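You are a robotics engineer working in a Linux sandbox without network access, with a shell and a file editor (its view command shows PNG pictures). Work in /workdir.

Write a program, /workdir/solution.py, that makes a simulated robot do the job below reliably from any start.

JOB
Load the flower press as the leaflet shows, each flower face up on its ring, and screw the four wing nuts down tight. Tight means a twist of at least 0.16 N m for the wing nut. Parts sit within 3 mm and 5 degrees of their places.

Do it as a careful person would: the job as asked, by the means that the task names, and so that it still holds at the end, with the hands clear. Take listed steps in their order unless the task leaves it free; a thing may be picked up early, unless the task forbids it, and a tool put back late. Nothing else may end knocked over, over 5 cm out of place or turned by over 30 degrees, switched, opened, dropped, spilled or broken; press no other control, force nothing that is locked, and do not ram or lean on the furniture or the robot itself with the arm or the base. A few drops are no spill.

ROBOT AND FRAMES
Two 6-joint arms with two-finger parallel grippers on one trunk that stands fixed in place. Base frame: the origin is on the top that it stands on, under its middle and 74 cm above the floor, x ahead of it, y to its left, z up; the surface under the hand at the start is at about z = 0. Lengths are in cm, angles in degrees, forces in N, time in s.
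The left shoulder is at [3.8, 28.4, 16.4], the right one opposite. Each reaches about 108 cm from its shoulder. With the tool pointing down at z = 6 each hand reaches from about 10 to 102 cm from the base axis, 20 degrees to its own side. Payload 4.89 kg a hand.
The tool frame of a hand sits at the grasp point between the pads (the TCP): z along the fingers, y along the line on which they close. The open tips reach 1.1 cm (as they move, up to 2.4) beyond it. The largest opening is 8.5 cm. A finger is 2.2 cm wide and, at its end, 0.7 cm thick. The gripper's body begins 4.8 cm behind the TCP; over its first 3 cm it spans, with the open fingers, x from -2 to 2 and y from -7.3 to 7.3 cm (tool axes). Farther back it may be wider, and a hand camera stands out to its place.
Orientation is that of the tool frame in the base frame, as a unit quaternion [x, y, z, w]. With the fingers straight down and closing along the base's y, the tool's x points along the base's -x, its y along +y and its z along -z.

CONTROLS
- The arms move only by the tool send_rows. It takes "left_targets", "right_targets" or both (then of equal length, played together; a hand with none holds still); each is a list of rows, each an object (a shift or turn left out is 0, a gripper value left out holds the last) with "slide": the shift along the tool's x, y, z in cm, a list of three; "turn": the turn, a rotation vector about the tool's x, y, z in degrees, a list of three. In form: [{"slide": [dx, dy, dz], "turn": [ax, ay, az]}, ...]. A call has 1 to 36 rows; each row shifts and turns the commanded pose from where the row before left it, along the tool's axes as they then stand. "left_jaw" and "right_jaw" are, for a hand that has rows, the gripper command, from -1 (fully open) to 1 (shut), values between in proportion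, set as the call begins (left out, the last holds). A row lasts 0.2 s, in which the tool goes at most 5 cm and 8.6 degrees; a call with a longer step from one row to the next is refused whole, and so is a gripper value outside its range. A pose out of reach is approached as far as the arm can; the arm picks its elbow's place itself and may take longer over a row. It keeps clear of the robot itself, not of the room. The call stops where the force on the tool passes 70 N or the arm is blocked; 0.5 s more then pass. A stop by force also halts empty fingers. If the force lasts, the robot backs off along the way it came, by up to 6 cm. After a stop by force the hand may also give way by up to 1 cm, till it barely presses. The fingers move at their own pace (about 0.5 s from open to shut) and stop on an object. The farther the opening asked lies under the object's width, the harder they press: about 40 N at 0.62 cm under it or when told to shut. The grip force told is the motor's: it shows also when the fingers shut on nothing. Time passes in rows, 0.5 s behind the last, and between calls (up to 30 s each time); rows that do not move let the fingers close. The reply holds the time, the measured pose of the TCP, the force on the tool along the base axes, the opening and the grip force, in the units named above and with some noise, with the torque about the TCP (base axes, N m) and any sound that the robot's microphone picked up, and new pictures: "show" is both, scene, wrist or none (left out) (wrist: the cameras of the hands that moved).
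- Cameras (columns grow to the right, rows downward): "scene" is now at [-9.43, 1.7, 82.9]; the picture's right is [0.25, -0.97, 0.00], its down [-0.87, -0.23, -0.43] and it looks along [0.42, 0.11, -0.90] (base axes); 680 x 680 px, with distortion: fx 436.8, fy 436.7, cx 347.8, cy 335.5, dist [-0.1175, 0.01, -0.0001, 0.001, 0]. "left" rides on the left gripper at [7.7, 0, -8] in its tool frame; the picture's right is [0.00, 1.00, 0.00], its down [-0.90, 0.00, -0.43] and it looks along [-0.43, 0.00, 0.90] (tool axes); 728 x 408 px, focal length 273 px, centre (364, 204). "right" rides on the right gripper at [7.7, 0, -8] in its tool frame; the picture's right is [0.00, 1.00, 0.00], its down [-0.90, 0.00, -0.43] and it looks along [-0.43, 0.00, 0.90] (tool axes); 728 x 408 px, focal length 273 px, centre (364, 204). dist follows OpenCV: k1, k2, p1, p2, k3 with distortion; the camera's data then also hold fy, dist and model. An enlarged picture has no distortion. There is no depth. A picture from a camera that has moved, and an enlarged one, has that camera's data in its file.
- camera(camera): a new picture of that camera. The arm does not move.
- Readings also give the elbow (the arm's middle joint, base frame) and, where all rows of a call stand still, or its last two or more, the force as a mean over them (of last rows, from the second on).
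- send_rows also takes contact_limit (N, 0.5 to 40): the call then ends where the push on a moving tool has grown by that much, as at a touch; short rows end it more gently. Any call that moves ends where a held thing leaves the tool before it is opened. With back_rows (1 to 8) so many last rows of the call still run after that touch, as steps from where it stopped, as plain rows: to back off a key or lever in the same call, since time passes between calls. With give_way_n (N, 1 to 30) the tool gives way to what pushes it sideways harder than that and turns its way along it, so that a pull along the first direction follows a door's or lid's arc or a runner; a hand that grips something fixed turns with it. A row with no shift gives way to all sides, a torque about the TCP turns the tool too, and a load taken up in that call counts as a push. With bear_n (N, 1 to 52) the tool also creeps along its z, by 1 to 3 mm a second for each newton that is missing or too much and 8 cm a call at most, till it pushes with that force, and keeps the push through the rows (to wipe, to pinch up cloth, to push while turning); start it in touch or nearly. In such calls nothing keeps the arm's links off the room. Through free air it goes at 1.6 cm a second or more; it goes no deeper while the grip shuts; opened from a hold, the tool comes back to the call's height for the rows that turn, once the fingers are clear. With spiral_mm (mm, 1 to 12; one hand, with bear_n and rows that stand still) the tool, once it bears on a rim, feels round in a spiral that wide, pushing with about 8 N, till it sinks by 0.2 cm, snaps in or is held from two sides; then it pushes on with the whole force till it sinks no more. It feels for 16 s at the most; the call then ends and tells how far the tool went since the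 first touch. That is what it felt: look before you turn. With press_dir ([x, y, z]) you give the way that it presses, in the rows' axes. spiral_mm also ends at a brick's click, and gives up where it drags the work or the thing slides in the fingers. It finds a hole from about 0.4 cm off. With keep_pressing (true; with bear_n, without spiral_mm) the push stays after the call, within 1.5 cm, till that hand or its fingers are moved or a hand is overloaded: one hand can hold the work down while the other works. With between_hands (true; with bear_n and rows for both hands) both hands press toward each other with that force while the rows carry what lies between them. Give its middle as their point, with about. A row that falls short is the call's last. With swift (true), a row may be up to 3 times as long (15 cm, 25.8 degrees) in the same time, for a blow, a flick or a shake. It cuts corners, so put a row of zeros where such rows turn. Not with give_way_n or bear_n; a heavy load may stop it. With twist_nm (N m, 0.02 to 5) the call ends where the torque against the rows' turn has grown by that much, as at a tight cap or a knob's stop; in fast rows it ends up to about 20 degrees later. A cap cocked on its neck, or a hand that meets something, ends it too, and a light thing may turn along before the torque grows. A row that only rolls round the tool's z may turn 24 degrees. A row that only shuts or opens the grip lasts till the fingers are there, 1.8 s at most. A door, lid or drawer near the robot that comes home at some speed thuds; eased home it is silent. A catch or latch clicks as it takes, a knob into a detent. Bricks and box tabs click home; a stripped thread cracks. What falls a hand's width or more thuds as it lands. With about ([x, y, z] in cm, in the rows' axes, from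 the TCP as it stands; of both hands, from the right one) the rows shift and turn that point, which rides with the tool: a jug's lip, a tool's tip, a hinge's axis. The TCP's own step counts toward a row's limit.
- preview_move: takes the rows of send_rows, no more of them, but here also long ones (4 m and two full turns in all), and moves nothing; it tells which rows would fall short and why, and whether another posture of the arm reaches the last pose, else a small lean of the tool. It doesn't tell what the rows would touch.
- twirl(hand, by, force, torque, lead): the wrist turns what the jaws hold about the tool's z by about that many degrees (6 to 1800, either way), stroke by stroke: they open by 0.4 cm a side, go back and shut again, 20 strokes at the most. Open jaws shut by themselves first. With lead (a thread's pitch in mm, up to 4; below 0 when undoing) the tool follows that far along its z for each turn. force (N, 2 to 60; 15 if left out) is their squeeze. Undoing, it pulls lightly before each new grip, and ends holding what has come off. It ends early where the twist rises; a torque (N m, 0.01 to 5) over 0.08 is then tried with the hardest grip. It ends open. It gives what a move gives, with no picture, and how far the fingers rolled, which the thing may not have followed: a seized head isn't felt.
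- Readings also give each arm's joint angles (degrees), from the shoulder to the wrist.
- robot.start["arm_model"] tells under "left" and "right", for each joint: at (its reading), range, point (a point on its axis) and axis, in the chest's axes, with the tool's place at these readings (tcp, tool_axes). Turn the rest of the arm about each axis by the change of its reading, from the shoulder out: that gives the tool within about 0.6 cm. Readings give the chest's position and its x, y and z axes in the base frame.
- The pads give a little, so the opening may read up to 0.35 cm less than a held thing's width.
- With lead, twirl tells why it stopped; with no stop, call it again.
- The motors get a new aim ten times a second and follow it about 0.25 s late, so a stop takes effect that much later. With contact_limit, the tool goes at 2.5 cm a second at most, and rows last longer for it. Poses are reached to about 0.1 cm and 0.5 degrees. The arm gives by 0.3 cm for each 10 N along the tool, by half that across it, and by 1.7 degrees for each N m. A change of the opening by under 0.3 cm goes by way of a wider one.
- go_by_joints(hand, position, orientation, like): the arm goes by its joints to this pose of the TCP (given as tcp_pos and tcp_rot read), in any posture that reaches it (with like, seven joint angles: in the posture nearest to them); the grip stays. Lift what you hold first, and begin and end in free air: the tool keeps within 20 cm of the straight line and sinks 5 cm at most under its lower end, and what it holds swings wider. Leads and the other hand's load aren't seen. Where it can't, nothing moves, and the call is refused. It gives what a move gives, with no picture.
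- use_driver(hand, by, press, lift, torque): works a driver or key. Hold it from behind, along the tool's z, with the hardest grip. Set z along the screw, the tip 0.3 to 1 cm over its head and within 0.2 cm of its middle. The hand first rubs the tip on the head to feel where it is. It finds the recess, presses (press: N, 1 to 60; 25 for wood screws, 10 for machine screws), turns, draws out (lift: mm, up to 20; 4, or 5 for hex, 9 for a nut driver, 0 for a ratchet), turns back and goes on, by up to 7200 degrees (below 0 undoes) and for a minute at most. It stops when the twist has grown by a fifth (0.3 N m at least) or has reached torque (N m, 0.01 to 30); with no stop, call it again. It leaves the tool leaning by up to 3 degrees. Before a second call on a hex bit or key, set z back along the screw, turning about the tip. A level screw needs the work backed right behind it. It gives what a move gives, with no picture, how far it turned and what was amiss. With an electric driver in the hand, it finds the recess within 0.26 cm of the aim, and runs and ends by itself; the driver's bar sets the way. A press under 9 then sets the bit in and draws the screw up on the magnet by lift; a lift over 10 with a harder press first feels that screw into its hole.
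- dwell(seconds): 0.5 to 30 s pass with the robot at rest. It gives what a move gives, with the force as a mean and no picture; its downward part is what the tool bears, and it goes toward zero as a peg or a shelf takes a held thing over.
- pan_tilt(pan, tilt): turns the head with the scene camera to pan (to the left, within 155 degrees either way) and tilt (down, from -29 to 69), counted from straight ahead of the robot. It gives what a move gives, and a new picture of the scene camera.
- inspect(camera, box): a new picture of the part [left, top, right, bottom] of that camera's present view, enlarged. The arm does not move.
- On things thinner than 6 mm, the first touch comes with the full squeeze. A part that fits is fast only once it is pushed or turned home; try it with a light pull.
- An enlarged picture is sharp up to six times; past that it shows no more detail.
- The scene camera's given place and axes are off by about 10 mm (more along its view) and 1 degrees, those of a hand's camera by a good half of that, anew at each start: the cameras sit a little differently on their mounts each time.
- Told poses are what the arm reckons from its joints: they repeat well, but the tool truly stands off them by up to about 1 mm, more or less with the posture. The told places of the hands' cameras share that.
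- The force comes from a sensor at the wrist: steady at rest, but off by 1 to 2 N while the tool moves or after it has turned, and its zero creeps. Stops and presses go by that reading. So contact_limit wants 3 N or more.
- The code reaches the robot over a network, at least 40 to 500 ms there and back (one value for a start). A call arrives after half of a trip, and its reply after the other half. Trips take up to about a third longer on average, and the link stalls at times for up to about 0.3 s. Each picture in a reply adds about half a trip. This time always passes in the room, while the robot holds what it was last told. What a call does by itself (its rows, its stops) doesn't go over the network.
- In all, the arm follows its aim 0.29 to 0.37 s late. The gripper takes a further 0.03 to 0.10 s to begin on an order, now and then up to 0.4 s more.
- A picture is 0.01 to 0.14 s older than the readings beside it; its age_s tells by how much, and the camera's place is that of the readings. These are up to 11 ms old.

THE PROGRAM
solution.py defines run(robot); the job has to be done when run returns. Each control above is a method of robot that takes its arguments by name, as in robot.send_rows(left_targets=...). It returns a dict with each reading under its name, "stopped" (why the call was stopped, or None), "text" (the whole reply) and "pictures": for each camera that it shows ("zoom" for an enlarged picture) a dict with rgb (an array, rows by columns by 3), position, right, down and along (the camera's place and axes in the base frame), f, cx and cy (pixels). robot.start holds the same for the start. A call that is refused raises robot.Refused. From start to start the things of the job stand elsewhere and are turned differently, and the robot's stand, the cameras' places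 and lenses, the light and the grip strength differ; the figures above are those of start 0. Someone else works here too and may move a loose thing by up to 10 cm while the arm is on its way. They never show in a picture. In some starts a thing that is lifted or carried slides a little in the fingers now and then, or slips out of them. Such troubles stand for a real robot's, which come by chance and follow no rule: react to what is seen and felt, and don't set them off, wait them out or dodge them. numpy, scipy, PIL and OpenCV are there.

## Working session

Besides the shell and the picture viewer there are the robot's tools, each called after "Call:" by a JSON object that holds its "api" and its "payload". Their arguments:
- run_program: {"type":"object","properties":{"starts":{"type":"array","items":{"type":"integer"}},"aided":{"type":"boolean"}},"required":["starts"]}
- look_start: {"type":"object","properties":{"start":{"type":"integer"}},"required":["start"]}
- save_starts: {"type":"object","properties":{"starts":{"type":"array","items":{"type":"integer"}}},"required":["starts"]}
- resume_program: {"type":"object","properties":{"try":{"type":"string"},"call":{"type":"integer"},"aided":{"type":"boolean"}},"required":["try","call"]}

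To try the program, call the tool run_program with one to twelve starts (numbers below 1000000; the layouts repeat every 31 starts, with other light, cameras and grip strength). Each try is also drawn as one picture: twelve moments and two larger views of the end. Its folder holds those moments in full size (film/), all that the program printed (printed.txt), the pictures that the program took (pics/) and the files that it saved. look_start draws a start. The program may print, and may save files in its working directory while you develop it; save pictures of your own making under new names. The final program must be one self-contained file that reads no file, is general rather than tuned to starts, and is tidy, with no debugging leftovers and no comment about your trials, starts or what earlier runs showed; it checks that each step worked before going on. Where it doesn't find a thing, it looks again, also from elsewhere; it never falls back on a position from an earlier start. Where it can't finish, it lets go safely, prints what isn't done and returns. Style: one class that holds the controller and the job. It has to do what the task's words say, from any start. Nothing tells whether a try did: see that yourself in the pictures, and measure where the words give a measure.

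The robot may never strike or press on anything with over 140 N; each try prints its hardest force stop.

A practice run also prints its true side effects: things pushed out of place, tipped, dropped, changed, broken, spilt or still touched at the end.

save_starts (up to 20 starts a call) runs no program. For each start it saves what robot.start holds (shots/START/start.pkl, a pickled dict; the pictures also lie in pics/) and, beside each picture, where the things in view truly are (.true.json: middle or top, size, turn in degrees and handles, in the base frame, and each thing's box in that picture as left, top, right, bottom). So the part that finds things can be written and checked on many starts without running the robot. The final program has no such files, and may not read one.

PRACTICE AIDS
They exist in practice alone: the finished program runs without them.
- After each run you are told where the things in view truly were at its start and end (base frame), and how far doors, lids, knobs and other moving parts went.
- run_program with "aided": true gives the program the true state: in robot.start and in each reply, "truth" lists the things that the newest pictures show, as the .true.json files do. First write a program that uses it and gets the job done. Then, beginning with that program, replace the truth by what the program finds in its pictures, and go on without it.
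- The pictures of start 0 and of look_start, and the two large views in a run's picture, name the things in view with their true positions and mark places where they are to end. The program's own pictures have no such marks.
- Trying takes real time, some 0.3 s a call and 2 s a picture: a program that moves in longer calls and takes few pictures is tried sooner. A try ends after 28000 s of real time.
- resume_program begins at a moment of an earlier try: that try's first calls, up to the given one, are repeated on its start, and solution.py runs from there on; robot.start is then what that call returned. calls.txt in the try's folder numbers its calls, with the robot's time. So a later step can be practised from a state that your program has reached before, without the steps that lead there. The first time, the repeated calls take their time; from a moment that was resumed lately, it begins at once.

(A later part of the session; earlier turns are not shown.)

```bash
cd /workdir && cat src/20_motion.py src/80_job.py; cat dev/hooks.py; cat dev/e80.py
```

```text
    # -------------------------------------------------------------- motion

    @staticmethod
    def require(condition, trouble):
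        if not condition:
            raise RuntimeError(trouble)

    def call(self, control, **arguments):
        reply = getattr(self.robot, control)(**arguments)
        self.now.update(reply)
        return reply

    def pose(self, hand):
        return self.frame(self.now[hand + "_tcp_pos"], Rotation.from_quat(self.now[hand + "_tcp_rot"]).as_matrix())

    def width(self, hand):
        return self.now[hand + "_width"]

    def rows(self, start, poses, step, swing):
        rows = []
        for end in poses:
            distance, angle = self.gap(start, end)
            count = int(max(1, np.ceil(distance / step), np.ceil(angle / swing)))
            last = start
            for i in range(1, count + 1):
                pose = self.between(start, end, i / count)
                change = np.linalg.inv(last) @ pose
                turn = Rotation.from_matrix(change[:3, :3]).as_rotvec(degrees=True)
                rows.append({"slide": change[:3, 3].tolist(), "turn": turn.tolist()})
                last = pose
            start = end
        return rows

    def move(self, hand, *poses, step=3.0, swing=8.0, opening=None, **options):
        """Takes the tool along straight lines through the poses; returns why it stopped, if it did."""
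        rows = self.rows(self.pose(hand), poses, step, swing)
        if opening is not None:
            options[hand + "_jaw"] = self.jaw_value(opening)
        for first in range(0, len(rows), 36):
            stopped = self.call("send_rows", **{hand + "_targets": rows[first:first + 36]}, **options)["stopped"]
            if stopped:
                return stopped
        return None

    @staticmethod
    def jaw_value(opening):
        return float(np.clip(1 - opening / 4.25, -1, 1))

    def set_jaws(self, hand, opening):
        for _ in range(3):
            reply = self.call("send_rows", **{hand + "_targets": [{}], hand + "_jaw": self.jaw_value(opening)})
            if not reply["stopped"]:
                break
        return self.width(hand)

    def roll(self, hand, degrees, step=23.0, **options):
        """Turns the tool about its own axis; clockwise for a tool that points down."""
        count = int(np.ceil(abs(degrees) / step))
        row = {"turn": [0, 0, float(degrees / count)]}
        return self.call("send_rows", **{hand + "_targets": [row] * count}, **options)["stopped"]

    def slide(self, hand, shift, step=1.0, **options):
        """Shifts the commanded pose along the base axes and leaves its orientation alone."""
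        count = int(np.clip(np.ceil(np.linalg.norm(shift) / step), 1, 36))
        row = {"slide": (self.pose(hand)[:3, :3].T @ np.asarray(shift, float) / count).tolist()}
        return self.call("send_rows", **{hand + "_targets": [row] * count}, **options)["stopped"]

    def settle(self, hand, position, within=0.04, tries=5):
        """Nudges the TCP until it stands at position; the joints stick a little."""
        for _ in range(tries):
            error = np.asarray(position) - self.pose(hand)[:3, 3]
            if np.linalg.norm(error * (1, 1, 0.5)) <= within:
                return
            self.slide(hand, 0.8 * error)

    def travel(self, hand, goal, opening=None):
        """Goes to a pose in free air by a clear route."""
        for _ in range(3):
            poses = self.way_to(hand, goal, opening=max(self.width(hand), opening or 0))
            self.require(poses, f"the {hand} hand has no clear way to {goal[:3, 3].round()}")
            self.busy = hand
            kept = [pose for last, pose in zip(poses, poses[1:]) if max(self.gap(last, pose)) > 0.01] or [goal]
            easy = self.by_the_tips() and self.held.hand == hand
            stopped = self.move(hand, *kept, step=1.5 if easy else 4.5, swing=4 if easy else 8.4, opening=opening)
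            distance, angle = self.gap(self.pose(hand), goal)
            if not stopped and distance < 1.0 and angle < 3:
                return
            if stopped and not ("left the tool" in stopped and self.still_held(hand)):
                break
        raise RuntimeError(f"the {hand} hand did not get to {goal[:3, 3].round()}: {stopped or 'it fell short'}")

    def viewpoint(self, hand, position, yaw, slant):
        """Tool pose that puts the camera at a position, looking down and slant degrees toward yaw."""
        axes = self.spin(UP, yaw) @ self.spin((0, 1, 0), 180 - slant) @ self.spin(UP, 90)
        return self.frame(position, axes) @ np.linalg.inv(self.mounts[hand] @ self.corrections[hand])

    # ----------------------------------------------------------------- job

    def let_go(self):
        """Puts back what is held, opens the fingers and draws the working hand clear."""
        hand, held = self.busy, self.held
        away = [self.nudged(self.pose(hand), (0, 0, -4, 0, 0, 0))]
        if self.still_held(hand) or (held and self.now[hand + "_finger_force"] > 0.3 and self.width(hand) > 0.3):
            try:
                self.slide(hand, 4 * UP, step=1.5)
                self.travel(hand, held.back[0])
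                self.move(hand, *held.back[1:], step=0.4, contact_limit=5)
                away = held.away
            except (RuntimeError, self.robot.Refused):
                self.slide(hand, -self.pose(hand)[2, 3] * UP, step=0.5, contact_limit=5)
                away = [self.nudged(self.pose(hand), (0, 0, -4, 0, 0, 0))]
        self.release(hand, held.opening if held else self.width(hand) + 0.8)
        self.move(hand, *away, step=1.3, swing=4)
        self.slide(hand, max(0, 16 - self.pose(hand)[2, 3]) * UP, step=2)
        if abs(self.winding(hand)) > 160:
            self.roll(hand, -20 * np.sign(self.winding(hand)))
        for _ in range(4):
            if self.inverse(hand, self.pose(hand)) is None:
                outward = (self.pose(hand)[:3, 3] - self.arms[hand].points[0]) * (1, 1, 0)
                reach = np.linalg.norm(outward)
                self.slide(hand, outward / reach * np.clip(EASY_REACH - reach, -3, 3), step=0.5, contact_limit=8)

    def recover(self):
        """After a setback: frees the hand and looks at what now lies below it."""
        self.let_go()
        if self.busy in self.press and self.look_down(self.busy, self.pose(self.busy)[:3, 3] * (1, 1, 0), 34):
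            self.take_stock(self.look(self.busy))

    def attempt(self, step, *arguments):
        for _ in range(TRIES - 1):
            try:
                return step(*arguments)
            except (RuntimeError, ValueError, self.robot.Refused) as trouble:
                print(f"Trying again: {trouble}")
                self.debug("SETBACK", trouble)
                with suppress(RuntimeError, self.robot.Refused):
                    self.recover()
        return step(*arguments)

    def fill(self, empty_places, put):
        """Puts parts in until a look shows none of their places empty."""
        def put_next():
            empty = empty_places()
            if empty:
                put(empty[0])
            return not empty

        self.require(any(self.attempt(put_next) for _ in range(4 + TRIES)), "the parts do not stay in their places")

    def work(self):
        pad = partial(self.attempt, self.lay_pad)
        steps = [
            ("finding the press and its parts", partial(self.attempt, self.get_ready)),
            ("making room in the press", partial(self.attempt, self.clear_press)),
            ("the first pad", pad),
            ("the daisies", partial(self.fill, partial(self.bare_rings, "daisy", CORNERS), partial(self.lay_flower, "daisy"))),
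            ("the second pad", pad),
            ("the gerbera", partial(self.fill, partial(self.bare_rings, "gerbera", [(0, 0)]), partial(self.lay_flower, "gerbera"))),
            ("the third pad", pad),
            ("the top board", partial(self.attempt, self.lay_board)),
            ("the washers", partial(self.fill, self.bare_bolts, self.lay_washer)),
            ("putting on the wing nuts", partial(self.fill, self.bolts_without_nuts, self.lay_nut)),
            *[(f"tightening wing nut {number}", partial(self.attempt, self.screw_down, corner))
              for number, corner in enumerate(CROSSWISE, 1)],
        ]
        steps = steps[getattr(self, "skip", 0):]
        try:
            while steps:
                steps[0][1]()
                self.skip = getattr(self, "skip", 0) + 1; checkpoint(self, f"s{self.skip}")
                steps.pop(0)
            print("The press is loaded and its four wing nuts are tight.")
        except Exception as trouble:
            print(f"Stopped: {trouble}. Not done: {', '.join(name for name, _ in steps)}.")
            self.debug(__import__("traceback").format_exc())
            with suppress(RuntimeError, self.robot.Refused):
                self.let_go()
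        for hand in (self.busy, OTHER[self.busy]):
            with suppress(RuntimeError, self.robot.Refused):
                self.park(hand)


def run(robot):
    FlowerPress(robot).work()

import pickle, os
np.set_printoptions(precision=2,suppress=True,linewidth=200)
def _debug(s,*a):
    print(f"[{s.now['t']:.0f}s #{getattr(s,'ncalls',0)}]",*[round(float(x),3) if isinstance(x,(float,np.floating)) else x for x in a],file=open('log.txt','a'))
FlowerPress.debug=_debug
_call=FlowerPress.call
def _counted(s,control,**k):
    s.ncalls=getattr(s,'ncalls',0)+1
    r=_call(s,control,**k)
    keys=set(r)-{'text','pictures'}
    extra=[l for l in r['text'].splitlines() if l.split(':')[0] not in keys or l.split(':')[0] not in _START]
    print(f"#{s.ncalls} {control}",{a:(b if not a.endswith('targets') else len(b)) for a,b in k.items()},*[f"{h[0]}={r.get(h+'_tcp_pos')} j={r.get(h+'_joint angles')} w={r.get(h+'_width')} F={r.get(h+'_wrist_force')}" for h in ('left','right') if h+'_targets' in k],' | '.join(extra)[:600],file=open('text.txt','a'))
    return r
_START={'t','chest position','chest axes','head pan, tilt'}|{h+'_'+x for h in ('left','right') for x in ('tcp_pos','tcp_rot','wrist_force','torque','width','finger_force','joint angles','elbow')}
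FlowerPress.call=_counted
STATE=('things','press','stack','bolts','corrections','gains','mounts','load','ncalls')
def checkpoint(s,name):
    d={k:v for k,v in s.__dict__.items() if k not in ('robot','now','arms','models','finders','whole')}
    d['told']=s.whole['scene'].told
    d['start']={'arm_model':s.robot.start['arm_model'],'pictures':{c:{**p,'rgb':p['rgb'].shape} for c,p in s.robot.start['pictures'].items()}}
    pickle.dump(d,open(f'ck_{name}_{s.ncalls}.pkl','wb')); s.debug('checkpoint',name)
def restore(robot,blob):
    import base64,zlib
    d=pickle.loads(zlib.decompress(base64.b85decode(blob)))
    st=d.pop('start')
    for p in st['pictures'].values(): p['rgb']=np.zeros(p['rgb'],np.uint8)
    robot.start.update(st)
    s=FlowerPress(robot); s.whole['scene'].told=d.pop('told'); s.__dict__.update(d); [t.__dict__.setdefault("measured",False) for t in s.things]; return s
def show(s,h,tag=''):
    t=s.now
    s.debug(tag, h, t[h+'_tcp_pos'], 'F', t[h+'_wrist_force'], 'T', t[h+'_torque'], 'w', t[h+'_width'], t[h+'_finger_force'], t.get('stopped') or '')
def truth(rep,name):
    return [(t['centre'],t['yaw'],t['tilt']) for t in rep.get('truth',[]) if t['name']==name and abs(t['centre'][0]-31)<12] or ''
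def bevelfix(s):
    for h in s.arms: s.corrections[h]=np.linalg.inv(s.mounts[h])@s.frame((0,0,0.13))@s.mounts[h]@s.corrections[h]
    T=s.whole['scene'].told; s.corrections['scene']=np.linalg.inv(T)@s.frame((0,0,-0.13))@T@s.corrections['scene']
def flat_washers(s):
    spots=[(24,-8),(33,-8),(45,-8),(40,-14)]
    s.level=4.0
    for k in range(12):
      try:
        gentle,lift=((2.3,0),(4.5,0),(1.2,0))[k%3]
        GRIPS['washer']=GRIPS['washer']._replace(gentle=gentle)
        ws=sorted(s.stock('washer'),key=lambda w:(w.pose[2,3]>1.5,-w.pose[0,3]))
        plan=s.plan_pick(ws[:1]); hand=plan.hand; z=plan.thing.pose[2,3]
        s.take_up(plan); line=f"gentle {gentle} z {z:.1f} {s.now[hand+'_finger_force']}N w {s.width(hand)} at {s.held.pose[:3,3]} tips {s.by_the_tips()}"
        if z<1.5:
            for goal in (s.pointing_down((*s.bolts.pose[:2,3],19),40),s.pointing_down((36,19,12),40)):
                s.travel(hand,goal); line+=f" -> {s.now[hand+'_finger_force']}N {s.still_held(hand)}"
        print(line)
        if k==0:
            free=max(((x,y) for x in range(20,46,2) for y in range(-36,0,2) if abs(y+23)>8),key=lambda p:s.clearance(hand,[s.pointing_down((*p,3),0)],3,('table',)))
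        goal=s.pointing_down((*free,0.5+s.held.pose[2,3]+(0.6 if z>1.5 else 0)),0)
        s.travel(hand,s.shifted(goal,4*UP)); s.move(hand,goal,step=0.5,contact_limit=4)
        s.release(hand,3.2); s.note('washer',s.flat((*free,0.2))); s.slide(hand,5*UP,step=2)
      except (RuntimeError,IndexError) as e:
        print('ERR',k,e); s.recover()
def run(robot):
    n=which(robot); s=FlowerPress(robot); s.attempt(s.get_ready); checkpoint(s,'s1')
    if n==18:
        s.attempt(s.clear_press); s.attempt(s.lay_pad); print('pad laid'); s.level=4.9; s.stack.pose=s.shifted(s.stack.pose,2.4*UP)
        s.take_up(s.plan_pick(s.stock('board'))); print('board taken again'); s.let_go()
    elif n==20:
        s.forget(*[p for p in s.known('pad') if p.pose[0,3]>18]); s.attempt(s.lay_pad); print('pad laid')
    elif n in (19,21,23):
        if n==23: s.forget(*[t for t in s.known('nut') if t.pose[1,3]>-30]); s.note('block',s.shifted(s.known('board')[0].pose,0*UP))
        s.forget(*s.known('block')); s.attempt(s.lay_pad); s.attempt(s.lay_board); checkpoint(s,'s2')
        if n==23: s.attempt(s.lay_nut,(-1,1))
        else:
            s.forget(*[t for t in s.known('nut') if s.gap(t.pose,s.flat({19:(44.1,-31.1,1),21:(25.1,-29,1)}[n]))[0]>3]); s.attempt(s.lay_nut,(1,1))
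        print('nut laid')
    else: flat_washers(s)
```

```bash
cd /workdir && cat runs/068_start20/printed.txt | tail -30; grep -E "^#(10[5-9]|11[0-2]|12[3-7]) " runs/068_start20/text.txt | cut -c1-700
```

```text
Trying again: no hand has room to take a pad to the press
Trying again: no hand has room to take a pad to the press
Trying again: no hand has room to take a pad to the press
Trying again: no hand has room to take a pad to the press
Trying again: no hand has room to take a pad to the press
Traceback (most recent call last):
  File "solution.py", line 2052, in run
    s.forget(*[p for p in s.known('pad') if p.pose[0,3]>18]); s.attempt(s.lay_pad); print('pad laid')
                                                              ~~~~~~~~~^^^^^^^^^^^
  File "solution.py", line 1939, in attempt
    return step(*arguments)
  File "solution.py", line 1329, in lay_pad
    self.require(plan, "no hand has room to take a pad to the press")
    ~~~~~~~~~~~~^^^^^^^^^^^^^^^^^^^^^^^^^^^^^^^^^^^^^^^^^^^^^^^^^^^^^
  File "solution.py", line 456, in require
    raise RuntimeError(trouble)
RuntimeError: no hand has room to take a pad to the press
#105 preview_move {'right_targets': 28} r=None j=None w=None F=None every row is in reach
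#106 send_rows {'right_targets': 26, 'right_jaw': -0.8823529411764706} r=[14.75, 23.02, 14.4] j=[70.6, 26.0, 0.0, 88.0, 113.5, 90.1, 70.6] w=8.0 F=[0.6, 0.5, 0.6] right joints allow a turn about the tool's z of: [100.0, -240.0]
#107 inspect {'camera': 'right', 'box': [187, 84, 537, 281]} 2.07 times; it has an f, cx and cy of its own
#108 send_rows {'right_targets': 20, 'contact_limit': 5} r=[15.0, 23.21, 4.83] j=[70.4, 32.5, 0.0, 93.9, 126.5, 90.1, 70.4] w=8.0 F=[-0.4, 0.3, 0.0] right joints allow a turn about the tool's z of: [100.0, -240.0]
#109 send_rows {'right_targets': 8, 'bear_n': 4} r=[15.0, 23.23, 4.46] j=[70.4, 32.9, 0.0, 93.9, 126.8, 90.1, 70.4] w=8.04 F=[-0.5, -1.3, 4.3] left_mean force: [3.48, 4.25, 4.28] | right_mean force: [-0.5, -0.57, 3.16] | right joints allow a turn about the tool's z of: [100.0, -240.0]
#110 send_rows {'right_targets': 13, 'bear_n': 4} r=[15.05, 23.18, 4.48] j=[70.4, 32.8, 0.0, 94.1, 126.9, 90.1, 45.4] w=8.04 F=[1.0, 0.1, 3.9] right joints allow a turn about the tool's z of: [130.0, -220.0]
#111 send_rows {'right_targets': 7} r=[15.03, 23.17, 18.46] j=[70.4, 23.9, 0.0, 84.9, 109.0, 90.2, 45.4] w=8.0 F=[1.1, 0.3, 2.3] right joints allow a turn about the tool's z of: [130.0, -220.0]
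#112 camera {'camera': 'right'} taken
#123 inspect {'camera': 'right', 'box': [185, 82, 535, 278]} 2.08 times; it has an f, cx and cy of its own
#124 send_rows {'right_targets': 20, 'contact_limit': 5} r=[14.99, 23.13, 4.73] j=[70.4, 32.5, 0.0, 94.0, 126.5, 90.1, 70.7] w=8.0 F=[-0.8, 0.0, 0.2] right joints allow a turn about the tool's z of: [100.0, -240.0]
#125 send_rows {'right_targets': 8, 'bear_n': 4} r=[15.01, 23.13, 4.47] j=[70.4, 32.7, 0.0, 94.1, 126.9, 90.0, 70.6] w=8.04 F=[-1.5, 1.0, 4.3] left_mean force: [3.71, 4.3, 4.44] | right_mean force: [-1.19, 0.07, 3.36] | right joints allow a turn about the tool's z of: [100.0, -240.0]
#126 send_rows {'right_targets': 13, 'bear_n': 4} r=[15.0, 23.11, 4.48] j=[70.4, 32.7, 0.0, 94.2, 127.0, 90.1, 46.0] w=8.04 F=[0.4, 0.1, 5.2] right joints allow a turn about the tool's z of: [130.0, -220.0]
#127 send_rows {'right_targets': 7} r=[14.94, 23.04, 18.44] j=[70.4, 23.8, 0.0, 85.2, 109.1, 90.2, 45.9] w=8.0 F=[0.6, -0.2, 1.3] right joints allow a turn about the tool's z of: [130.0, -220.0]
```

View /workdir/runs/068_start20/film.png

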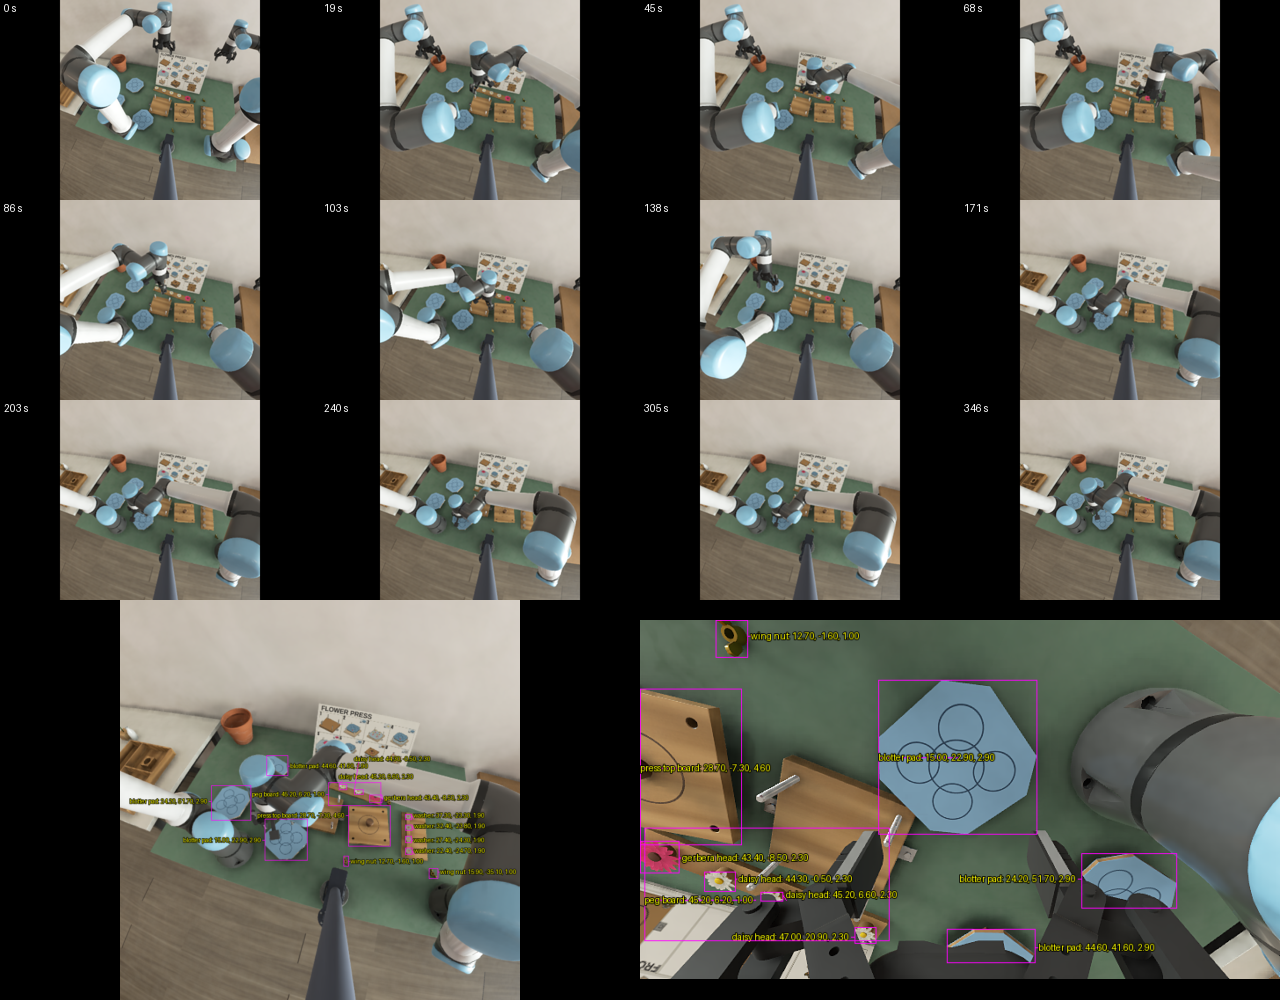

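```bash
cd /workdir && for n in 19 21; do echo == $n; grep -vE "preview|brass|sight|stroke|held at" runs/068_start$n/log.txt | cut -c1-200 | awk '/checkpoint s2/{f=1} f' | head -40; done; echo == 16; cat runs/068_start16/printed.txt | head -30; grep -vE "preview|brass|sight|stroke|held at" runs/068_start16/log.txt | cut -c1-200 | sed -n 7,30p
```

```text
== 19
[206s #144] checkpoint s2
[206s #145] pick nut right [ 43.82 -30.03   1.  ] nut 120.434 0 1.5 0
[213s #151] nut outline [ 44.17 -31.09   0.76] -169.858 [-0.2  -0.98 -0.02] 0.029
[213s #152] pick nut right [ 44.17 -31.09   0.76] wings 100.142 0 1.5 0
[218s #158] nut outline [ 44.15 -31.07   0.7 ] 11.158 [ 0.18  0.98 -0.11] 0.026
[228s #164] gripped right [44.29, -31.53, 2.32] F [-1.0, -0.6, 3.2] T [0.1, -0.04, -0.02] w 3.76 20.3 
[229s #166] set aside nut [29.37 -5.14  4.61] -70.0
[241s #173] pick nut right [30.44 -6.02  3.68] nut 64.394 0 0.43 0
[247s #179] locate nut [29.96 -5.56  3.46] miss 0.008
[255s #184] gripped right [29.95, -5.58, 5.1] F [0.1, -0.2, 0.5] T [0.08, 0.04, -0.01] w 1.56 26.9 
[257s #186] in hand nut 0.999 [-0.05  0.03 -0.   -0.   -0.   -0.  ]
[261s #190] tip 0.847 [ 0.   -0.03  0.  ]
[264s #193] in hand nut 0.949 [-0.   -0.02  0.    0.    0.    0.  ]
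[273s #199] threaded nut 0.618
== 21
[180s #146] checkpoint s2
[185s #149] pick nut left [ 24.98 -29.14   1.  ] nut 83.155 0 0.417 90
[192s #155] nut outline [ 25.08 -28.96   1.36] 89.161 [0.71 0.04 0.7 ] 0.027
[192s #156] pick nut left [ 25.08 -28.96   1.36] nut 89.161 0 1.104 90
[196s #162] nut outline [ 25.06 -28.95   1.33] 89.206 [0.73 0.04 0.68] 0.022
[204s #168] gripped left [25.02, -28.64, 3.24] F [0.1, -0.9, -0.5] T [0.14, 0.02, -0.02] w 1.55 18.5 
[206s #170] set aside nut [28.96 -3.12  4.57] -47.195
[220s #179] pick nut left [28.81 -4.7   3.86] nut 262.63 0 0.714 0
[228s #185] locate nut [28.77 -4.72  3.42] miss 0.021
[234s #190] gripped left [28.75, -4.73, 5.01] F [0.0, 0.3, -0.1] T [-0.07, 0.02, 0.01] w 1.55 17.2 
[236s #192] in hand nut 0.827 [-0.02  0.02  0.    0.    0.    0.  ]
[239s #196] tip 0.894 [ 0.02 -0.02  0.  ]
[241s #199] in hand nut 0.985 [-0.02  0.02  0.   -0.   -0.   -0.  ]
[246s #202] threaded nut 0.731
== 16
gentle 2.3 z 2.0 5.0N w 2.35 at [-0.02  0.01  1.54] tips False
ERR 1 the washer did not come along
gentle 1.2 z 2.0 3.4N w 2.35 at [-0.06  0.01  1.47] tips False
gentle 2.3 z 0.2 3.4N w 2.35 at [0.01 0.01 2.13] tips True -> 3.1N True -> 3.4N True
gentle 4.5 z 0.2 6.8N w 2.29 at [-0.08  0.01  2.11] tips True -> 7.1N True -> 6.6N True
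gentle 1.2 z 0.2 3.8N w 2.41 at [0.08 0.01 1.88] tips False -> 4.1N True -> 3.7N True
gentle 2.3 z 0.2 4.3N w 2.41 at [0.04 0.01 1.93] tips False -> 4.1N True -> 4.8N True
gentle 4.5 z 0.2 4.2N w 2.29 at [0.   0.   2.09] tips True -> 4.3N True -> 5.0N True
gentle 1.2 z 0.2 4.1N w 2.35 at [-0.07  0.01  2.12] tips True -> 3.9N True -> 3.7N True
gentle 2.3 z 0.2 4.2N w 2.41 at [0.01 0.01 2.02] tips True -> 3.4N True -> 3.4N True
gentle 4.5 z 0.2 5.5N w 2.32 at [0.02 0.01 1.92] tips False -> 5.3N True -> 5.6N True
gentle 1.2 z 0.2 3.4N w 2.35 at [-0.12  0.01  2.1 ] tips True -> 2.9N True -> 3.2N True
[118s #100] checkpoint s1
[118s #101] pick washer right [ 37.83 -19.89   2.  ] washer 2.039 0 1.5 0
[124s #107] locate washer [ 37.86 -19.99   1.94] miss 0.018
[134s #115] gripped right [37.85, -20.01, 3.46] F [-0.1, 0.2, 0.4] T [0.0, 0.01, -0.02] w 2.35 5.2 
[136s #117] in hand washer 0.958 [ 0.02 -0.01 -0.    0.   -0.93 -0.  ]
[146s #125] pick washer left [ 32.  -36.    0.2] washer 30 0 1.5 0
[154s #131] locate washer [ 32.01 -36.04   0.25] miss 0.021
[180s #150] gripped left [32.01, -36.09, 2.57] F [-0.2, -0.6, -0.3] T [0.05, -0.04, -0.02] w 2.09 0.1 
[189s #159] pick washer left [ 32.91 -20.11   2.  ] washer 2.039 0 1.5 0
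[194s #165] locate washer [ 32.88 -20.13   2.  ] miss 0.017
[202s #171] gripped left [32.83, -20.09, 3.47] F [0.1, 0.0, 0.1] T [0.01, 0.03, -0.01] w 2.35 3.4 
[204s #173] in hand washer 0.944 [ 0.01  0.06 -0.    0.73 -0.06 -0.  ]
[211s #179] pick washer left [ 32.  -36.    0.2] washer 60 0 1.5 0
[215s #185] locate washer [ 32.09 -36.02   0.34] miss 0.034
[224s #192] gripped left [32.16, -36.07, 2.48] F [0.0, -0.2, 0.6] T [0.0, 0.04, -0.02] w 2.35 3.1 
[227s #194] in hand washer 0.958 [ 0.06 -0.03  0.    0.86 -0.61 -0.  ]
[234s #197] in hand washer 0.917 [ 0.    0.01  0.   -0.09  0.08  0.  ]
[237s #200] in hand washer 0.944 [ 0.04 -0.01  0.   -0.02 -0.07 -0.  ]
[253s #207] pick washer left [ 32.  -36.    0.2] washer 60 0 1.5 0
[257s #213] locate washer [ 31.98 -36.02   0.38] miss 0.005
[276s #226] gripped left [32.0, -36.02, 2.46] F [0.0, -0.7, 1.3] T [0.13, -0.01, 0.01] w 2.29 7.1 
[278s #228] in hand washer 0.944 [ 0.05  0.05  0.    0.74 -0.89 -0.01]
[286s #231] in hand washer 0.889 [ 0.02  0.01  0.    0.35 -0.02  0.  ]
[289s #234] in hand washer 0.875 [-0.01 -0.01 -0.   -0.14 -0.16 -0.  ]
```

```bash
cd /workdir && cat src/55_pick.py
```

```text
    # ------------------------------------------------- gripping from above

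    def grip_pose(self, grip, pose, yaw, lean=0):
        """Tool pose for a grip on a part; a finger that leans reaches down with its corner."""
        size = GRIPS[grip]
        middle = pose[:3, 3] + size.bearing * pose[:3, 2] * (1, 1, 0)
        corner = middle + self.spin(UP, yaw) @ (FINGER_HALF * max(1 + lean / 50, -0.1), 0, -size.depth)
        return self.pointing_down(corner, yaw, lean) @ self.frame((FINGER_HALF, 0, -self.tip_reach(size.width)))

    def way_in(self, grip, pose, yaw, lean=0):
        """Tool poses that lead to a grip: with the camera over the part, ready to go down, nearly there, and there.

        A hand that leans far comes in level, since it can get closer to an arm's foot low down.
        """
        goal = self.grip_pose(grip, pose, yaw, lean)
        near = self.shifted(goal, self.spin(UP, yaw) @ ((2.4, 0, 0.1) if lean < -20 else (0, 0, 0.9)))
        ready = self.shifted(near, (7.1 if grip == "board" else 3.6) * UP)
        return [self.shifted(ready, self.spin(UP, yaw) @ (self.mounts["left"][0, 3], 0, 5)), ready, near, goal]

    @staticmethod
    def fallen(pose):
        return pose[2, 2] < np.cos(np.radians(15))

    def grips(self, thing, awkward):
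        """Grips and yaws for a part: a washer across its rail, a nut by its boss or, just to move it, by its wing tips.

        The fingers close on a fallen nut along the line that it has tipped about.
        """
        yaw = self.yaw_of(thing.pose)
        if self.fallen(thing.pose):
            grip, turn = ("wings", 90) if abs(thing.pose[2, 1]) > abs(thing.pose[2, 0]) else ("nut", 0)
            return [(grip, yaw + turn + half) for half in (0, 180)]
        if thing.kind == "nut":
            turns = [("nut", 0)] + [("nut", 22), ("nut", -22), ("wings", 90), ("wings", 78), ("wings", 102)] * awkward
            return [(grip, yaw + turn + half) for grip, turn in turns for half in (0, 180)]
        if thing.kind == "washer" and self.rail is not None and abs(thing.pose[2, 3] - WASHER_TOP) < 0.3:
            return [("washer", self.rail), ("washer", self.rail + 180)]
        return [(thing.kind, turn) for turn in range(0, 360, 30)]

    def pick_plans(self, things, leans):
        """Ways to grip one of the parts, those with enough room and little travel first."""
        plans = []
        for thing, hand, lean in product(things, self.arms, leans):
            for grip, yaw in self.grips(thing, leans == LEANS):
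                path = self.way_in(grip, thing.pose, yaw, lean)
                ignore = (thing, "table", "parked", self.stack if self.in_press(thing.pose) else None)
                room = self.clearance(hand, self.line(*path), GRIPS[grip].width + 1.2, ignore, -1)
                if room <= -1:
                    continue
                room = min(room, 1.5, *(self.slack(hand, pose) for pose in path[1:]))
                roll = abs(self.wrap(yaw - self.heading(hand, thing.pose[:3, 3])))
                failures = sum(np.dot(self.gap(path[-1], tried), (1, 0.1)) < 2 for tried in self.failed_grips)
                tipped_ahead = thing.pose[:3, 2] @ self.spin(UP, yaw)[:, 0]
                merit = room - self.gap(self.pose(hand), path[0])[0] / 200 - roll / 500 + lean / 60 - tipped_ahead
                plans.append(SimpleNamespace(merit=merit - failures - (grip != thing.kind) / 2, room=room - failures,
                                             thing=thing, hand=hand, grip=grip, yaw=yaw, lean=lean, path=path))
        return sorted(plans, key=lambda plan: -plan.merit)

    def plan_pick(self, things):
        """A way to grip one of the parts, upright if there is room for that."""
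        leans = [(0,), LEANS] if things[0].kind in ("washer", "nut") else [(0,)]
        for tight, some, self.swing in product((False, True), leans, SWINGS):
            plans = [plan for plan in self.pick_plans(things, some) if (plan.room < 0.3) == tight]
            for plan in sorted(plans[:30], key=lambda plan: plan.hand != plans[0].hand):
                self.take_over(plan.hand)
                if self.way_to(plan.hand, *plan.path):
                    return plan
        raise RuntimeError(f"no hand has room to grip a {things[0].kind}")

    def refine(self, view, kind, pose, free=(0, 1)):
        """A part's exact pose at the height of a rough one, and how well it fits; a washer may mirror the dark hand."""
        if kind == "nut":
            pose, share = self.find_flat_ring(view, pose, BORE_RADIUS, BOSS_RADIUS, 0.8)
            return pose, 1.6 * share
        if kind == "board":
            return self.fit([view], kind, pose, FLOATING, (0.4, 0.2, 0.15))
        fitted = self.fit([view], kind, pose, list(free), (0.45, 0.3, 0.2, 0.2))
        if kind == "washer" and fitted[1] < 0.6:
            return max(fitted, self.fit([view], "dark washer", pose, list(free), (0.45, 0.3, 0.2, 0.2)), key=lambda fit: fit[1])
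        return fitted

    def sight(self, view, thing, within):
        """A part's pose in an enlarged picture and how well it fits; no pose, if it is not about where it was."""
        grip, best = GRIPS[thing.kind], (None, 0 if thing.kind == "nut" else 0.45)
        for height in (thing.pose[2, 3], *np.add(grip.rests, grip.face)):
            expected = self.on_level(thing.pose, height, view)
            for pose in self.finders[thing.kind](view, height) or [expected]:
                if self.gap(pose, expected)[0] < within + 1:
                    pose, share = self.refine(view, thing.kind, pose)
                    self.debug("sight", thing.kind, share, pose[:3, 3], self.yaw_of(pose))
                    best = max(best, (pose, share), key=lambda fit: fit[1])
            if best[1] > 0.7:
                break
        return best

    def locate(self, hand, thing, grip, yaw, lean=0):
        """Measures a part from two sides and ends above it; a part that isn't there is forgotten."""
        views, sights, pose = [], [], thing.pose
        for index, within in enumerate((2.0, 1.5)):
            self.travel(hand, self.way_in(grip, pose, yaw, lean)[index], GRIPS[grip].width + 1.2)
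            views.append(self.zoom(hand, pose[:3, 3], 12 if thing.kind == "board" else 3.2 + within))
            pose, share = self.sight(views[-1], thing, within)
            if pose is None or (share < 0.7 and thing.kind == "nut" and self.brass_outline(views[-1], pose[:3, 3]) is None):
                self.forget(thing)
                raise RuntimeError(f"a {thing.kind} is not where it was")
            sights.append((pose[:3, 3], share))
            thing.pose = pose = self.flat(pose[:3, 3], self.yaw_of(thing.pose if index else pose))
        thing.measured = True
        points, shares = zip(*sights)
        if thing.kind == "nut" and min(shares) < 0.7:
            pose, miss = self.fit_nut(views, points)
            self.debug("nut outline", pose[:3, 3], self.yaw_of(pose), pose[2, :3], miss)
            if self.fallen(pose) or min(shares) < 0.45:
                self.require(miss < 0.1, "a nut moved while it was measured")
                thing.pose = pose if self.fallen(pose) else self.flat(pose[:3, 3], self.yaw_of(pose))
                return
        first, second = (view.pose[:3, 3] for view in views)
        along, across = points[0] - first, points[1] - second
        lengths = np.linalg.lstsq(np.c_[along, -across], second - first, rcond=None)[0]
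        point = first + lengths[0] * along
        miss = np.linalg.norm(point - second - lengths[1] * across)
        self.debug("locate", thing.kind, point, "miss", miss)
        self.require(miss < 0.25 and abs(point[2] - thing.pose[2, 3]) < 1.2, f"a {thing.kind} moved while it was measured")
        thing.pose = self.flat(point, self.yaw_of(thing.pose))

    def close_on(self, hand, grip):
        """Shuts the fingers on a part and gives the opening asked for.

        A gentle grip grows in short steps, since a firm one crushes a flower and tips a washer.
        """
        for opening in grip.width - grip.squeeze - np.arange(7) * 0.03:
            if grip.gentle:
                self.set_jaws(hand, opening + 0.33)
            self.set_jaws(hand, opening)
            if self.now[hand + "_finger_force"] >= grip.gentle:
                break
        return opening

    def take_up(self, plan):
        """Measures a part, grips it and lifts it; False if it turns out to need another grip."""
        thing, hand, kind, grip = plan.thing, plan.hand, plan.thing.kind, GRIPS[plan.grip]
        self.debug("pick", kind, hand, thing.pose[:3, 3], plan.grip, plan.yaw, plan.lean, plan.room, self.swing)
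        before = thing.pose
        self.failed_grips.append(plan.path[-1])
        self.locate(hand, thing, plan.grip, plan.yaw, plan.lean)
        if before[:3, 2] @ thing.pose[:3, 2] < np.cos(np.radians(15)):
            self.failed_grips.pop()
            return False
        yaw = plan.yaw + self.wrap(self.yaw_of(thing.pose) - self.yaw_of(before), 180) * (kind == "nut")
        *_, ready, near, goal = self.way_in(plan.grip, thing.pose, yaw, plan.lean)
        self.require(self.postures(hand, [ready, near, goal]) and self.in_reach(hand, [ready, near, goal]),
                     f"a {kind} is out of reach")
        self.set_jaws(hand, grip.width + 0.7 - plan.lean / 100)
        self.require(not self.move(hand, ready, near, step=0.5, swing=5, contact_limit=5), f"the way to a {kind} is blocked")
        touched = self.move(hand, goal, step=0.15, contact_limit=4)
        self.require(self.gap(self.pose(hand), goal)[0] < max(0.4, grip.depth if touched else 0),
                     f"the fingers do not get down to a {kind}")
        if touched:
            self.slide(hand, 0.06 * UP)
        else:
            self.settle(hand, goal[:3, 3], 0.08, 2)
        asked = self.close_on(hand, grip)
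        show(self, hand, "gripped")
        here = self.pose(hand)
        out = [self.shifted(here, pose[:3, 3] - goal[:3, 3]) for pose in (near, ready)]
        self.held = SimpleNamespace(hand=hand, kind=kind, pose=np.linalg.inv(here) @ thing.pose, width=grip.width,
                                    asked=asked, back=[*out[::-1], here], opening=grip.width + 0.8, away=out,
                                    watched=not self.fallen(thing.pose))
        if self.move(hand, *out, step=0.5 if self.by_the_tips() else 1.3):
            self.move(hand, out[-1], step=1.3)
        self.forget(thing)
        if kind == "board" and thing.pose[2, 3] > BLOCK_TOP:
            self.note("block", self.shifted(thing.pose, -BOARD_THICK * UP))
        self.require(self.still_held(hand), f"the {kind} did not come along")
        self.failed_grips.pop()
        if kind == "washer" and not plan.lean and abs(thing.pose[2, 3] - WASHER_TOP) < 0.3:
            self.rail_places.append(self.flat(thing.pose[:3, 3], yaw))
        spots = [(x, y, -0.6) for x, y in product(np.linspace(-7.2, 7.2, 7), repeat=2)] if kind == "board" else [ORIGIN]
        radius = BOXES[kind][0][1][0] if len(spots) == 1 else 1.1
        self.load[hand] = np.c_[self.apply(self.held.pose, spots), np.full(len(spots), radius)]
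        return True

    def by_the_tips(self):
        """Whether a washer is held by the very ends of the fingers, as one is that lay flat; it needs an easy hand."""
        held = self.held
        return held is not None and held.kind == "washer" and held.pose[2, 3] > self.tip_reach(held.width) - 0.35

    def spare_places(self, kind):
        """Where the face of a part may come to lie for a while, with the yaw of the hand."""
        if kind == "washer":
            return [place @ self.flat(ORIGIN, half) for place in self.rail_places for half in (0, 180)]
        shifts = (-2, 0, 2) if kind == "board" else (0,)
        return [block.pose @ self.flat((x, y, GRIPS[kind].face), turn) for block in self.known("block")
                for x, y in product(shifts, repeat=2) for turn in range(0, 360, 15 if kind == "board" else 45)]

    def set_aside(self):
        """Sets the held part down, as upright as the hand can lean it, where there is room round it."""
        hand, kind = self.held.hand, self.held.kind
        lean = np.clip(np.degrees(np.arctan2(-self.held.pose[0, 2], -self.held.pose[2, 2])), *RIGHTING_LEANS)
        goals = [self.pointing_down(place[:3, 3], self.yaw_of(place), lean) @ self.frame(-self.held.pose[:3, 3])
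                 for place in self.spare_places(kind)]
        if kind == "board":
            goals = [goal for goal in goals if not self.overhangs_press(goal @ self.held.pose, 1.0)]
        rooms = [min(self.clearance(hand, [self.shifted(goal, 2 * UP)]), 1.0,
                     self.clearance(hand, [goal], None, ("table", *self.known("block"))) + 0.6)
                 - np.dot(self.gap(self.pose(hand), goal), (0.005, 0.002)) for goal in goals]
        roomy = [goals[index] for index in np.argsort(rooms)[::-1] if rooms[index] > -1]
        goal = self.first_with_way(hand, lambda: roomy, lambda goal: [self.shifted(goal, 4 * UP), goal])
        self.require(goal is not None, f"there is no place to set a {kind} down")
        self.debug("set aside", kind, goal[:3, 3], lean)
        self.travel(hand, self.shifted(goal, 4 * UP))
        self.require(self.still_held(hand), f"the {kind} has slipped out")
        self.require(not self.move(hand, self.shifted(goal, 0.9 * UP), step=0.5, contact_limit=6),
                     f"the way down for a {kind} is blocked")
        self.move(hand, goal, step=0.12, contact_limit=4)
        pose = self.pose(hand) @ self.held.pose
        self.note(kind, self.flat(pose[:3, 3], self.yaw_of(pose)))
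        self.release(hand, self.held.opening)
        self.slide(hand, 5 * UP, step=1.5)

    def first_with_way(self, hand, choices, path):
        """The first of choices() whose path a hand can follow, with the other arm swung out as far as that needs."""
        for self.swing in SWINGS[SWINGS.index(self.swing):]:
            self.take_over(hand)
            for choice in choices()[:12]:
                if self.way_to(hand, *path(choice)):
                    return choice
        return None

    def strays(self, kind, place):
        """The loose parts that lie in the press, the one nearest to a place first."""
        return sorted((thing for thing in self.known(kind) if self.in_press(thing.pose)),
                      key=lambda thing: np.linalg.norm(thing.pose[:3, 3] - place))

    def pick(self, kind, place=ORIGIN):
        """Takes up a part for a place with an upright hand and gives that hand; strays come first."""
        for _ in range(6):
            plan = self.plan_pick(self.strays(kind, place)[:1] or self.stock(kind))
            if self.take_up(plan):
                if not plan.lean and plan.grip == kind and not self.fallen(plan.thing.pose):
                    return plan.hand
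                self.set_aside()
        raise RuntimeError(f"no {kind} lies where it can be gripped upright")

    def still_held(self, hand):
        """Whether the part is between the fingers; measures anew where it is in them."""
        held = self.held
        if held is None or held.hand != hand or abs(self.width(hand) - held.width) > 0.3:
            return False
        if not held.watched:
            return True
        expected = self.pose(hand) @ held.pose
        view = self.zoom(hand, expected[:3, 3], 12 if held.kind == "board" else 2.4)
        if held.kind == "board":
            pose, share = self.fit([view], "board", expected, FREE)
        else:
            pose, share = self.refine(view, held.kind, expected, TIPPING if held.kind == "washer" else (0, 1))
        self.debug("in hand", held.kind, share, self.coordinates(np.linalg.inv(expected) @ pose))
        if share > 0.3:
            before, held.pose = held.pose[0, 3], self.mounts[hand] @ np.linalg.inv(view.told) @ pose
            self.debug("held at", held.pose[:3, 3], held.pose[0, 3] - before)
            shift = held.pose[0, 3] - before
            if held.kind != "board" and (1.4 * abs(shift) if held.kind == "washer" else shift) > SLIDE_SHOWS:
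                self.shift_along_sight(0, before)
        return share > 0.3

    def shift_along_sight(self, axis, value):
        """Corrects the held part's place along the camera's line of sight, till one tool coordinate has a value.

        The camera looks at it aslant, so a part that has slid down or up in the fingers seems to have gone forward or back.
        """
        camera = (self.mounts[self.held.hand] @ self.corrections[self.held.hand])[:3, 3]
        ray = self.held.pose[:3, 3] - camera
        self.held.pose[:3, 3] = camera + ray * (value - camera[axis]) / ray[axis]

    def release(self, hand, opening):
        self.held, self.load[hand] = None, NO_LOAD
        self.set_jaws(hand, opening)

    def best_yaw(self, hand, kind, pose, yaws, measuring=False):
        """The yaw that leaves the most room at a place in the press; measuring needs room for a look from above."""
        def path(yaw):
            goal = self.grip_pose(kind, pose, yaw)
            return [*self.way_in(kind, pose, yaw)[:measuring], self.shifted(goal, 7 * UP), goal]

        def merit(yaw):
            room = self.clearance(hand, path(yaw), GRIPS[kind].width + 0.8, (self.stack, "table"))
            return min(room, 1.5) - abs(self.wrap(yaw - self.heading(hand, pose[:3, 3]))) / 500

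        yaw = self.first_with_way(hand, lambda: sorted(yaws, key=merit, reverse=True), path)
        if yaw is None and self.held:
            self.failed_grips.append(self.held.back[-1])
        self.require(yaw is not None, f"the {hand} hand has no room at the place for a {kind}")
        return yaw

    def hold_over(self, hand, point, height):
        """Brings the middle of the held part straight over a point, with the TCP at a height."""
        position = np.array([*(point - self.pose(hand)[:3, :3] @ self.held.pose[:3, 3])[:2], height])
        self.slide(hand, position - self.pose(hand)[:3, 3] + 0.2 * UP)
        self.settle(hand, position, 0.04, 4)

    def view_of_stack(self):
        """An enlarged picture of the stack from straight above, past the fingers of the hand that is at work."""
        self.take_over(self.busy)
        middle = self.pad_seat(self.busy, 0, self.level)[:3, 3]
        yaw = self.heading(self.busy, middle)
        yaw += self.wrap(self.yaw_of(self.press[self.busy]) - yaw, 90)
        self.require(self.look_down(self.busy, middle, self.level + 30, yaw, 14.5), "there is no room to look at the press")
        return self.zoom(self.busy, middle, 12)

    def note_strays(self, view, kind, places, within):
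        """Notes the parts that lie on the stack, but not in one of the places."""
        self.forget(*[thing for thing in self.known(kind) if self.in_press(thing.pose)])
        for pose in self.finders[kind](view, self.level + GRIPS[kind].face):
            pose, share = self.refine(view, kind, pose)
            if share > 0.5 and self.in_press(pose) and all(np.hypot(*(pose[:3, 3] - place)[:2]) > within for place in places):
                self.debug("stray", kind, pose[:3, 3])
                self.note(kind, pose)

    # ------------------------------------------------------------- flowers

    def flower_place(self, hand, corner, share=0.5):
        """Where a flower's heart belongs: between its ring's place in the press (share 0) and the ring itself (1)."""
        seat = self.pad_seat(hand, 0, self.level + HEART_HEIGHT)
        return self.apply(self.between(seat, seat @ self.pad_shift, share), np.array([*corner, 0]) * RING_OFFSET)

    def bare_rings(self, kind, corners):
        """Looks at the top pad and gives the rings that have no flower on their middle."""
        view, seat = self.view_of_stack(), self.pad_seat(self.busy, 0, self.level)
        pad, share = self.fit([view], "pad", seat)
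        if share > 0.4:
            self.pad_shift = np.linalg.inv(seat) @ pad
        places = {corner: self.flower_place(self.busy, corner) for corner in corners}
        fits = {corner: self.refine(view, kind, self.flat(place)) for corner, place in places.items()}
        self.debug("rings", share, self.coordinates(self.pad_shift), [(round(share, 2), (pose[:2, 3] - places[c][:2]).round(2).tolist()) for c, (pose, share) in fits.items()])
        filled = [corner for corner, (pose, share) in fits.items() if share > 0.6 and all(
            np.linalg.norm(pose[:3, 3] - self.flower_place(self.busy, corner, end)) < FLOWER_LEEWAY for end in (0, 1))]
        self.note_strays(view, kind, [places[corner] for corner in filled], 1.0)
        return [corner for corner, place in places.items() if corner not in filled
                and (self.strays(kind, place) or self.chart(view, self.flat(place), 0.5, 0.05).blue.mean() > 0.5)]

    def lay_flower(self, kind, corner):
        """Lays a flower on a ring; where one has just missed it, the aim leans the other way."""
        place = self.flower_place(self.busy, corner)
        misses = [(stray.pose[:3, 3] - place) * (1, 1, 0) for stray in self.strays(kind, place)]
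        hand, grip = self.pick(kind, place), GRIPS[kind]
        place = self.flower_place(hand, corner) - sum(miss / 2 for miss in misses if np.linalg.norm(miss) < 0.4)
        turns = np.degrees(np.arctan2(corner[1], corner[0])) + np.array([0, 180]) if any(corner) else np.arange(0, 360, 45)
        yaw = self.best_yaw(hand, kind, self.flat(place), self.yaw_of(self.press[hand]) + turns)
        goal = self.grip_pose(kind, self.flat(place), yaw)
        self.travel(hand, self.shifted(goal, (BOLT_TOP + 3 - self.level) * UP))
        self.move(hand, self.shifted(goal, 1.8 * UP), step=1.5)
        self.require(self.still_held(hand), f"the {kind} has slipped out")
        self.hold_over(hand, place, self.level + 0.12 + max(self.tip_reach(grip.width), self.held.pose[2, 3] + HEART_HEIGHT))
        self.release(hand, grip.width + 0.7)
        self.slide(hand, 8 * UP, step=2)
        self.stack.pose = self.shifted(self.stack.pose, (self.level + FLOWER_THICK - self.stack.pose[2, 3]) * UP)
```

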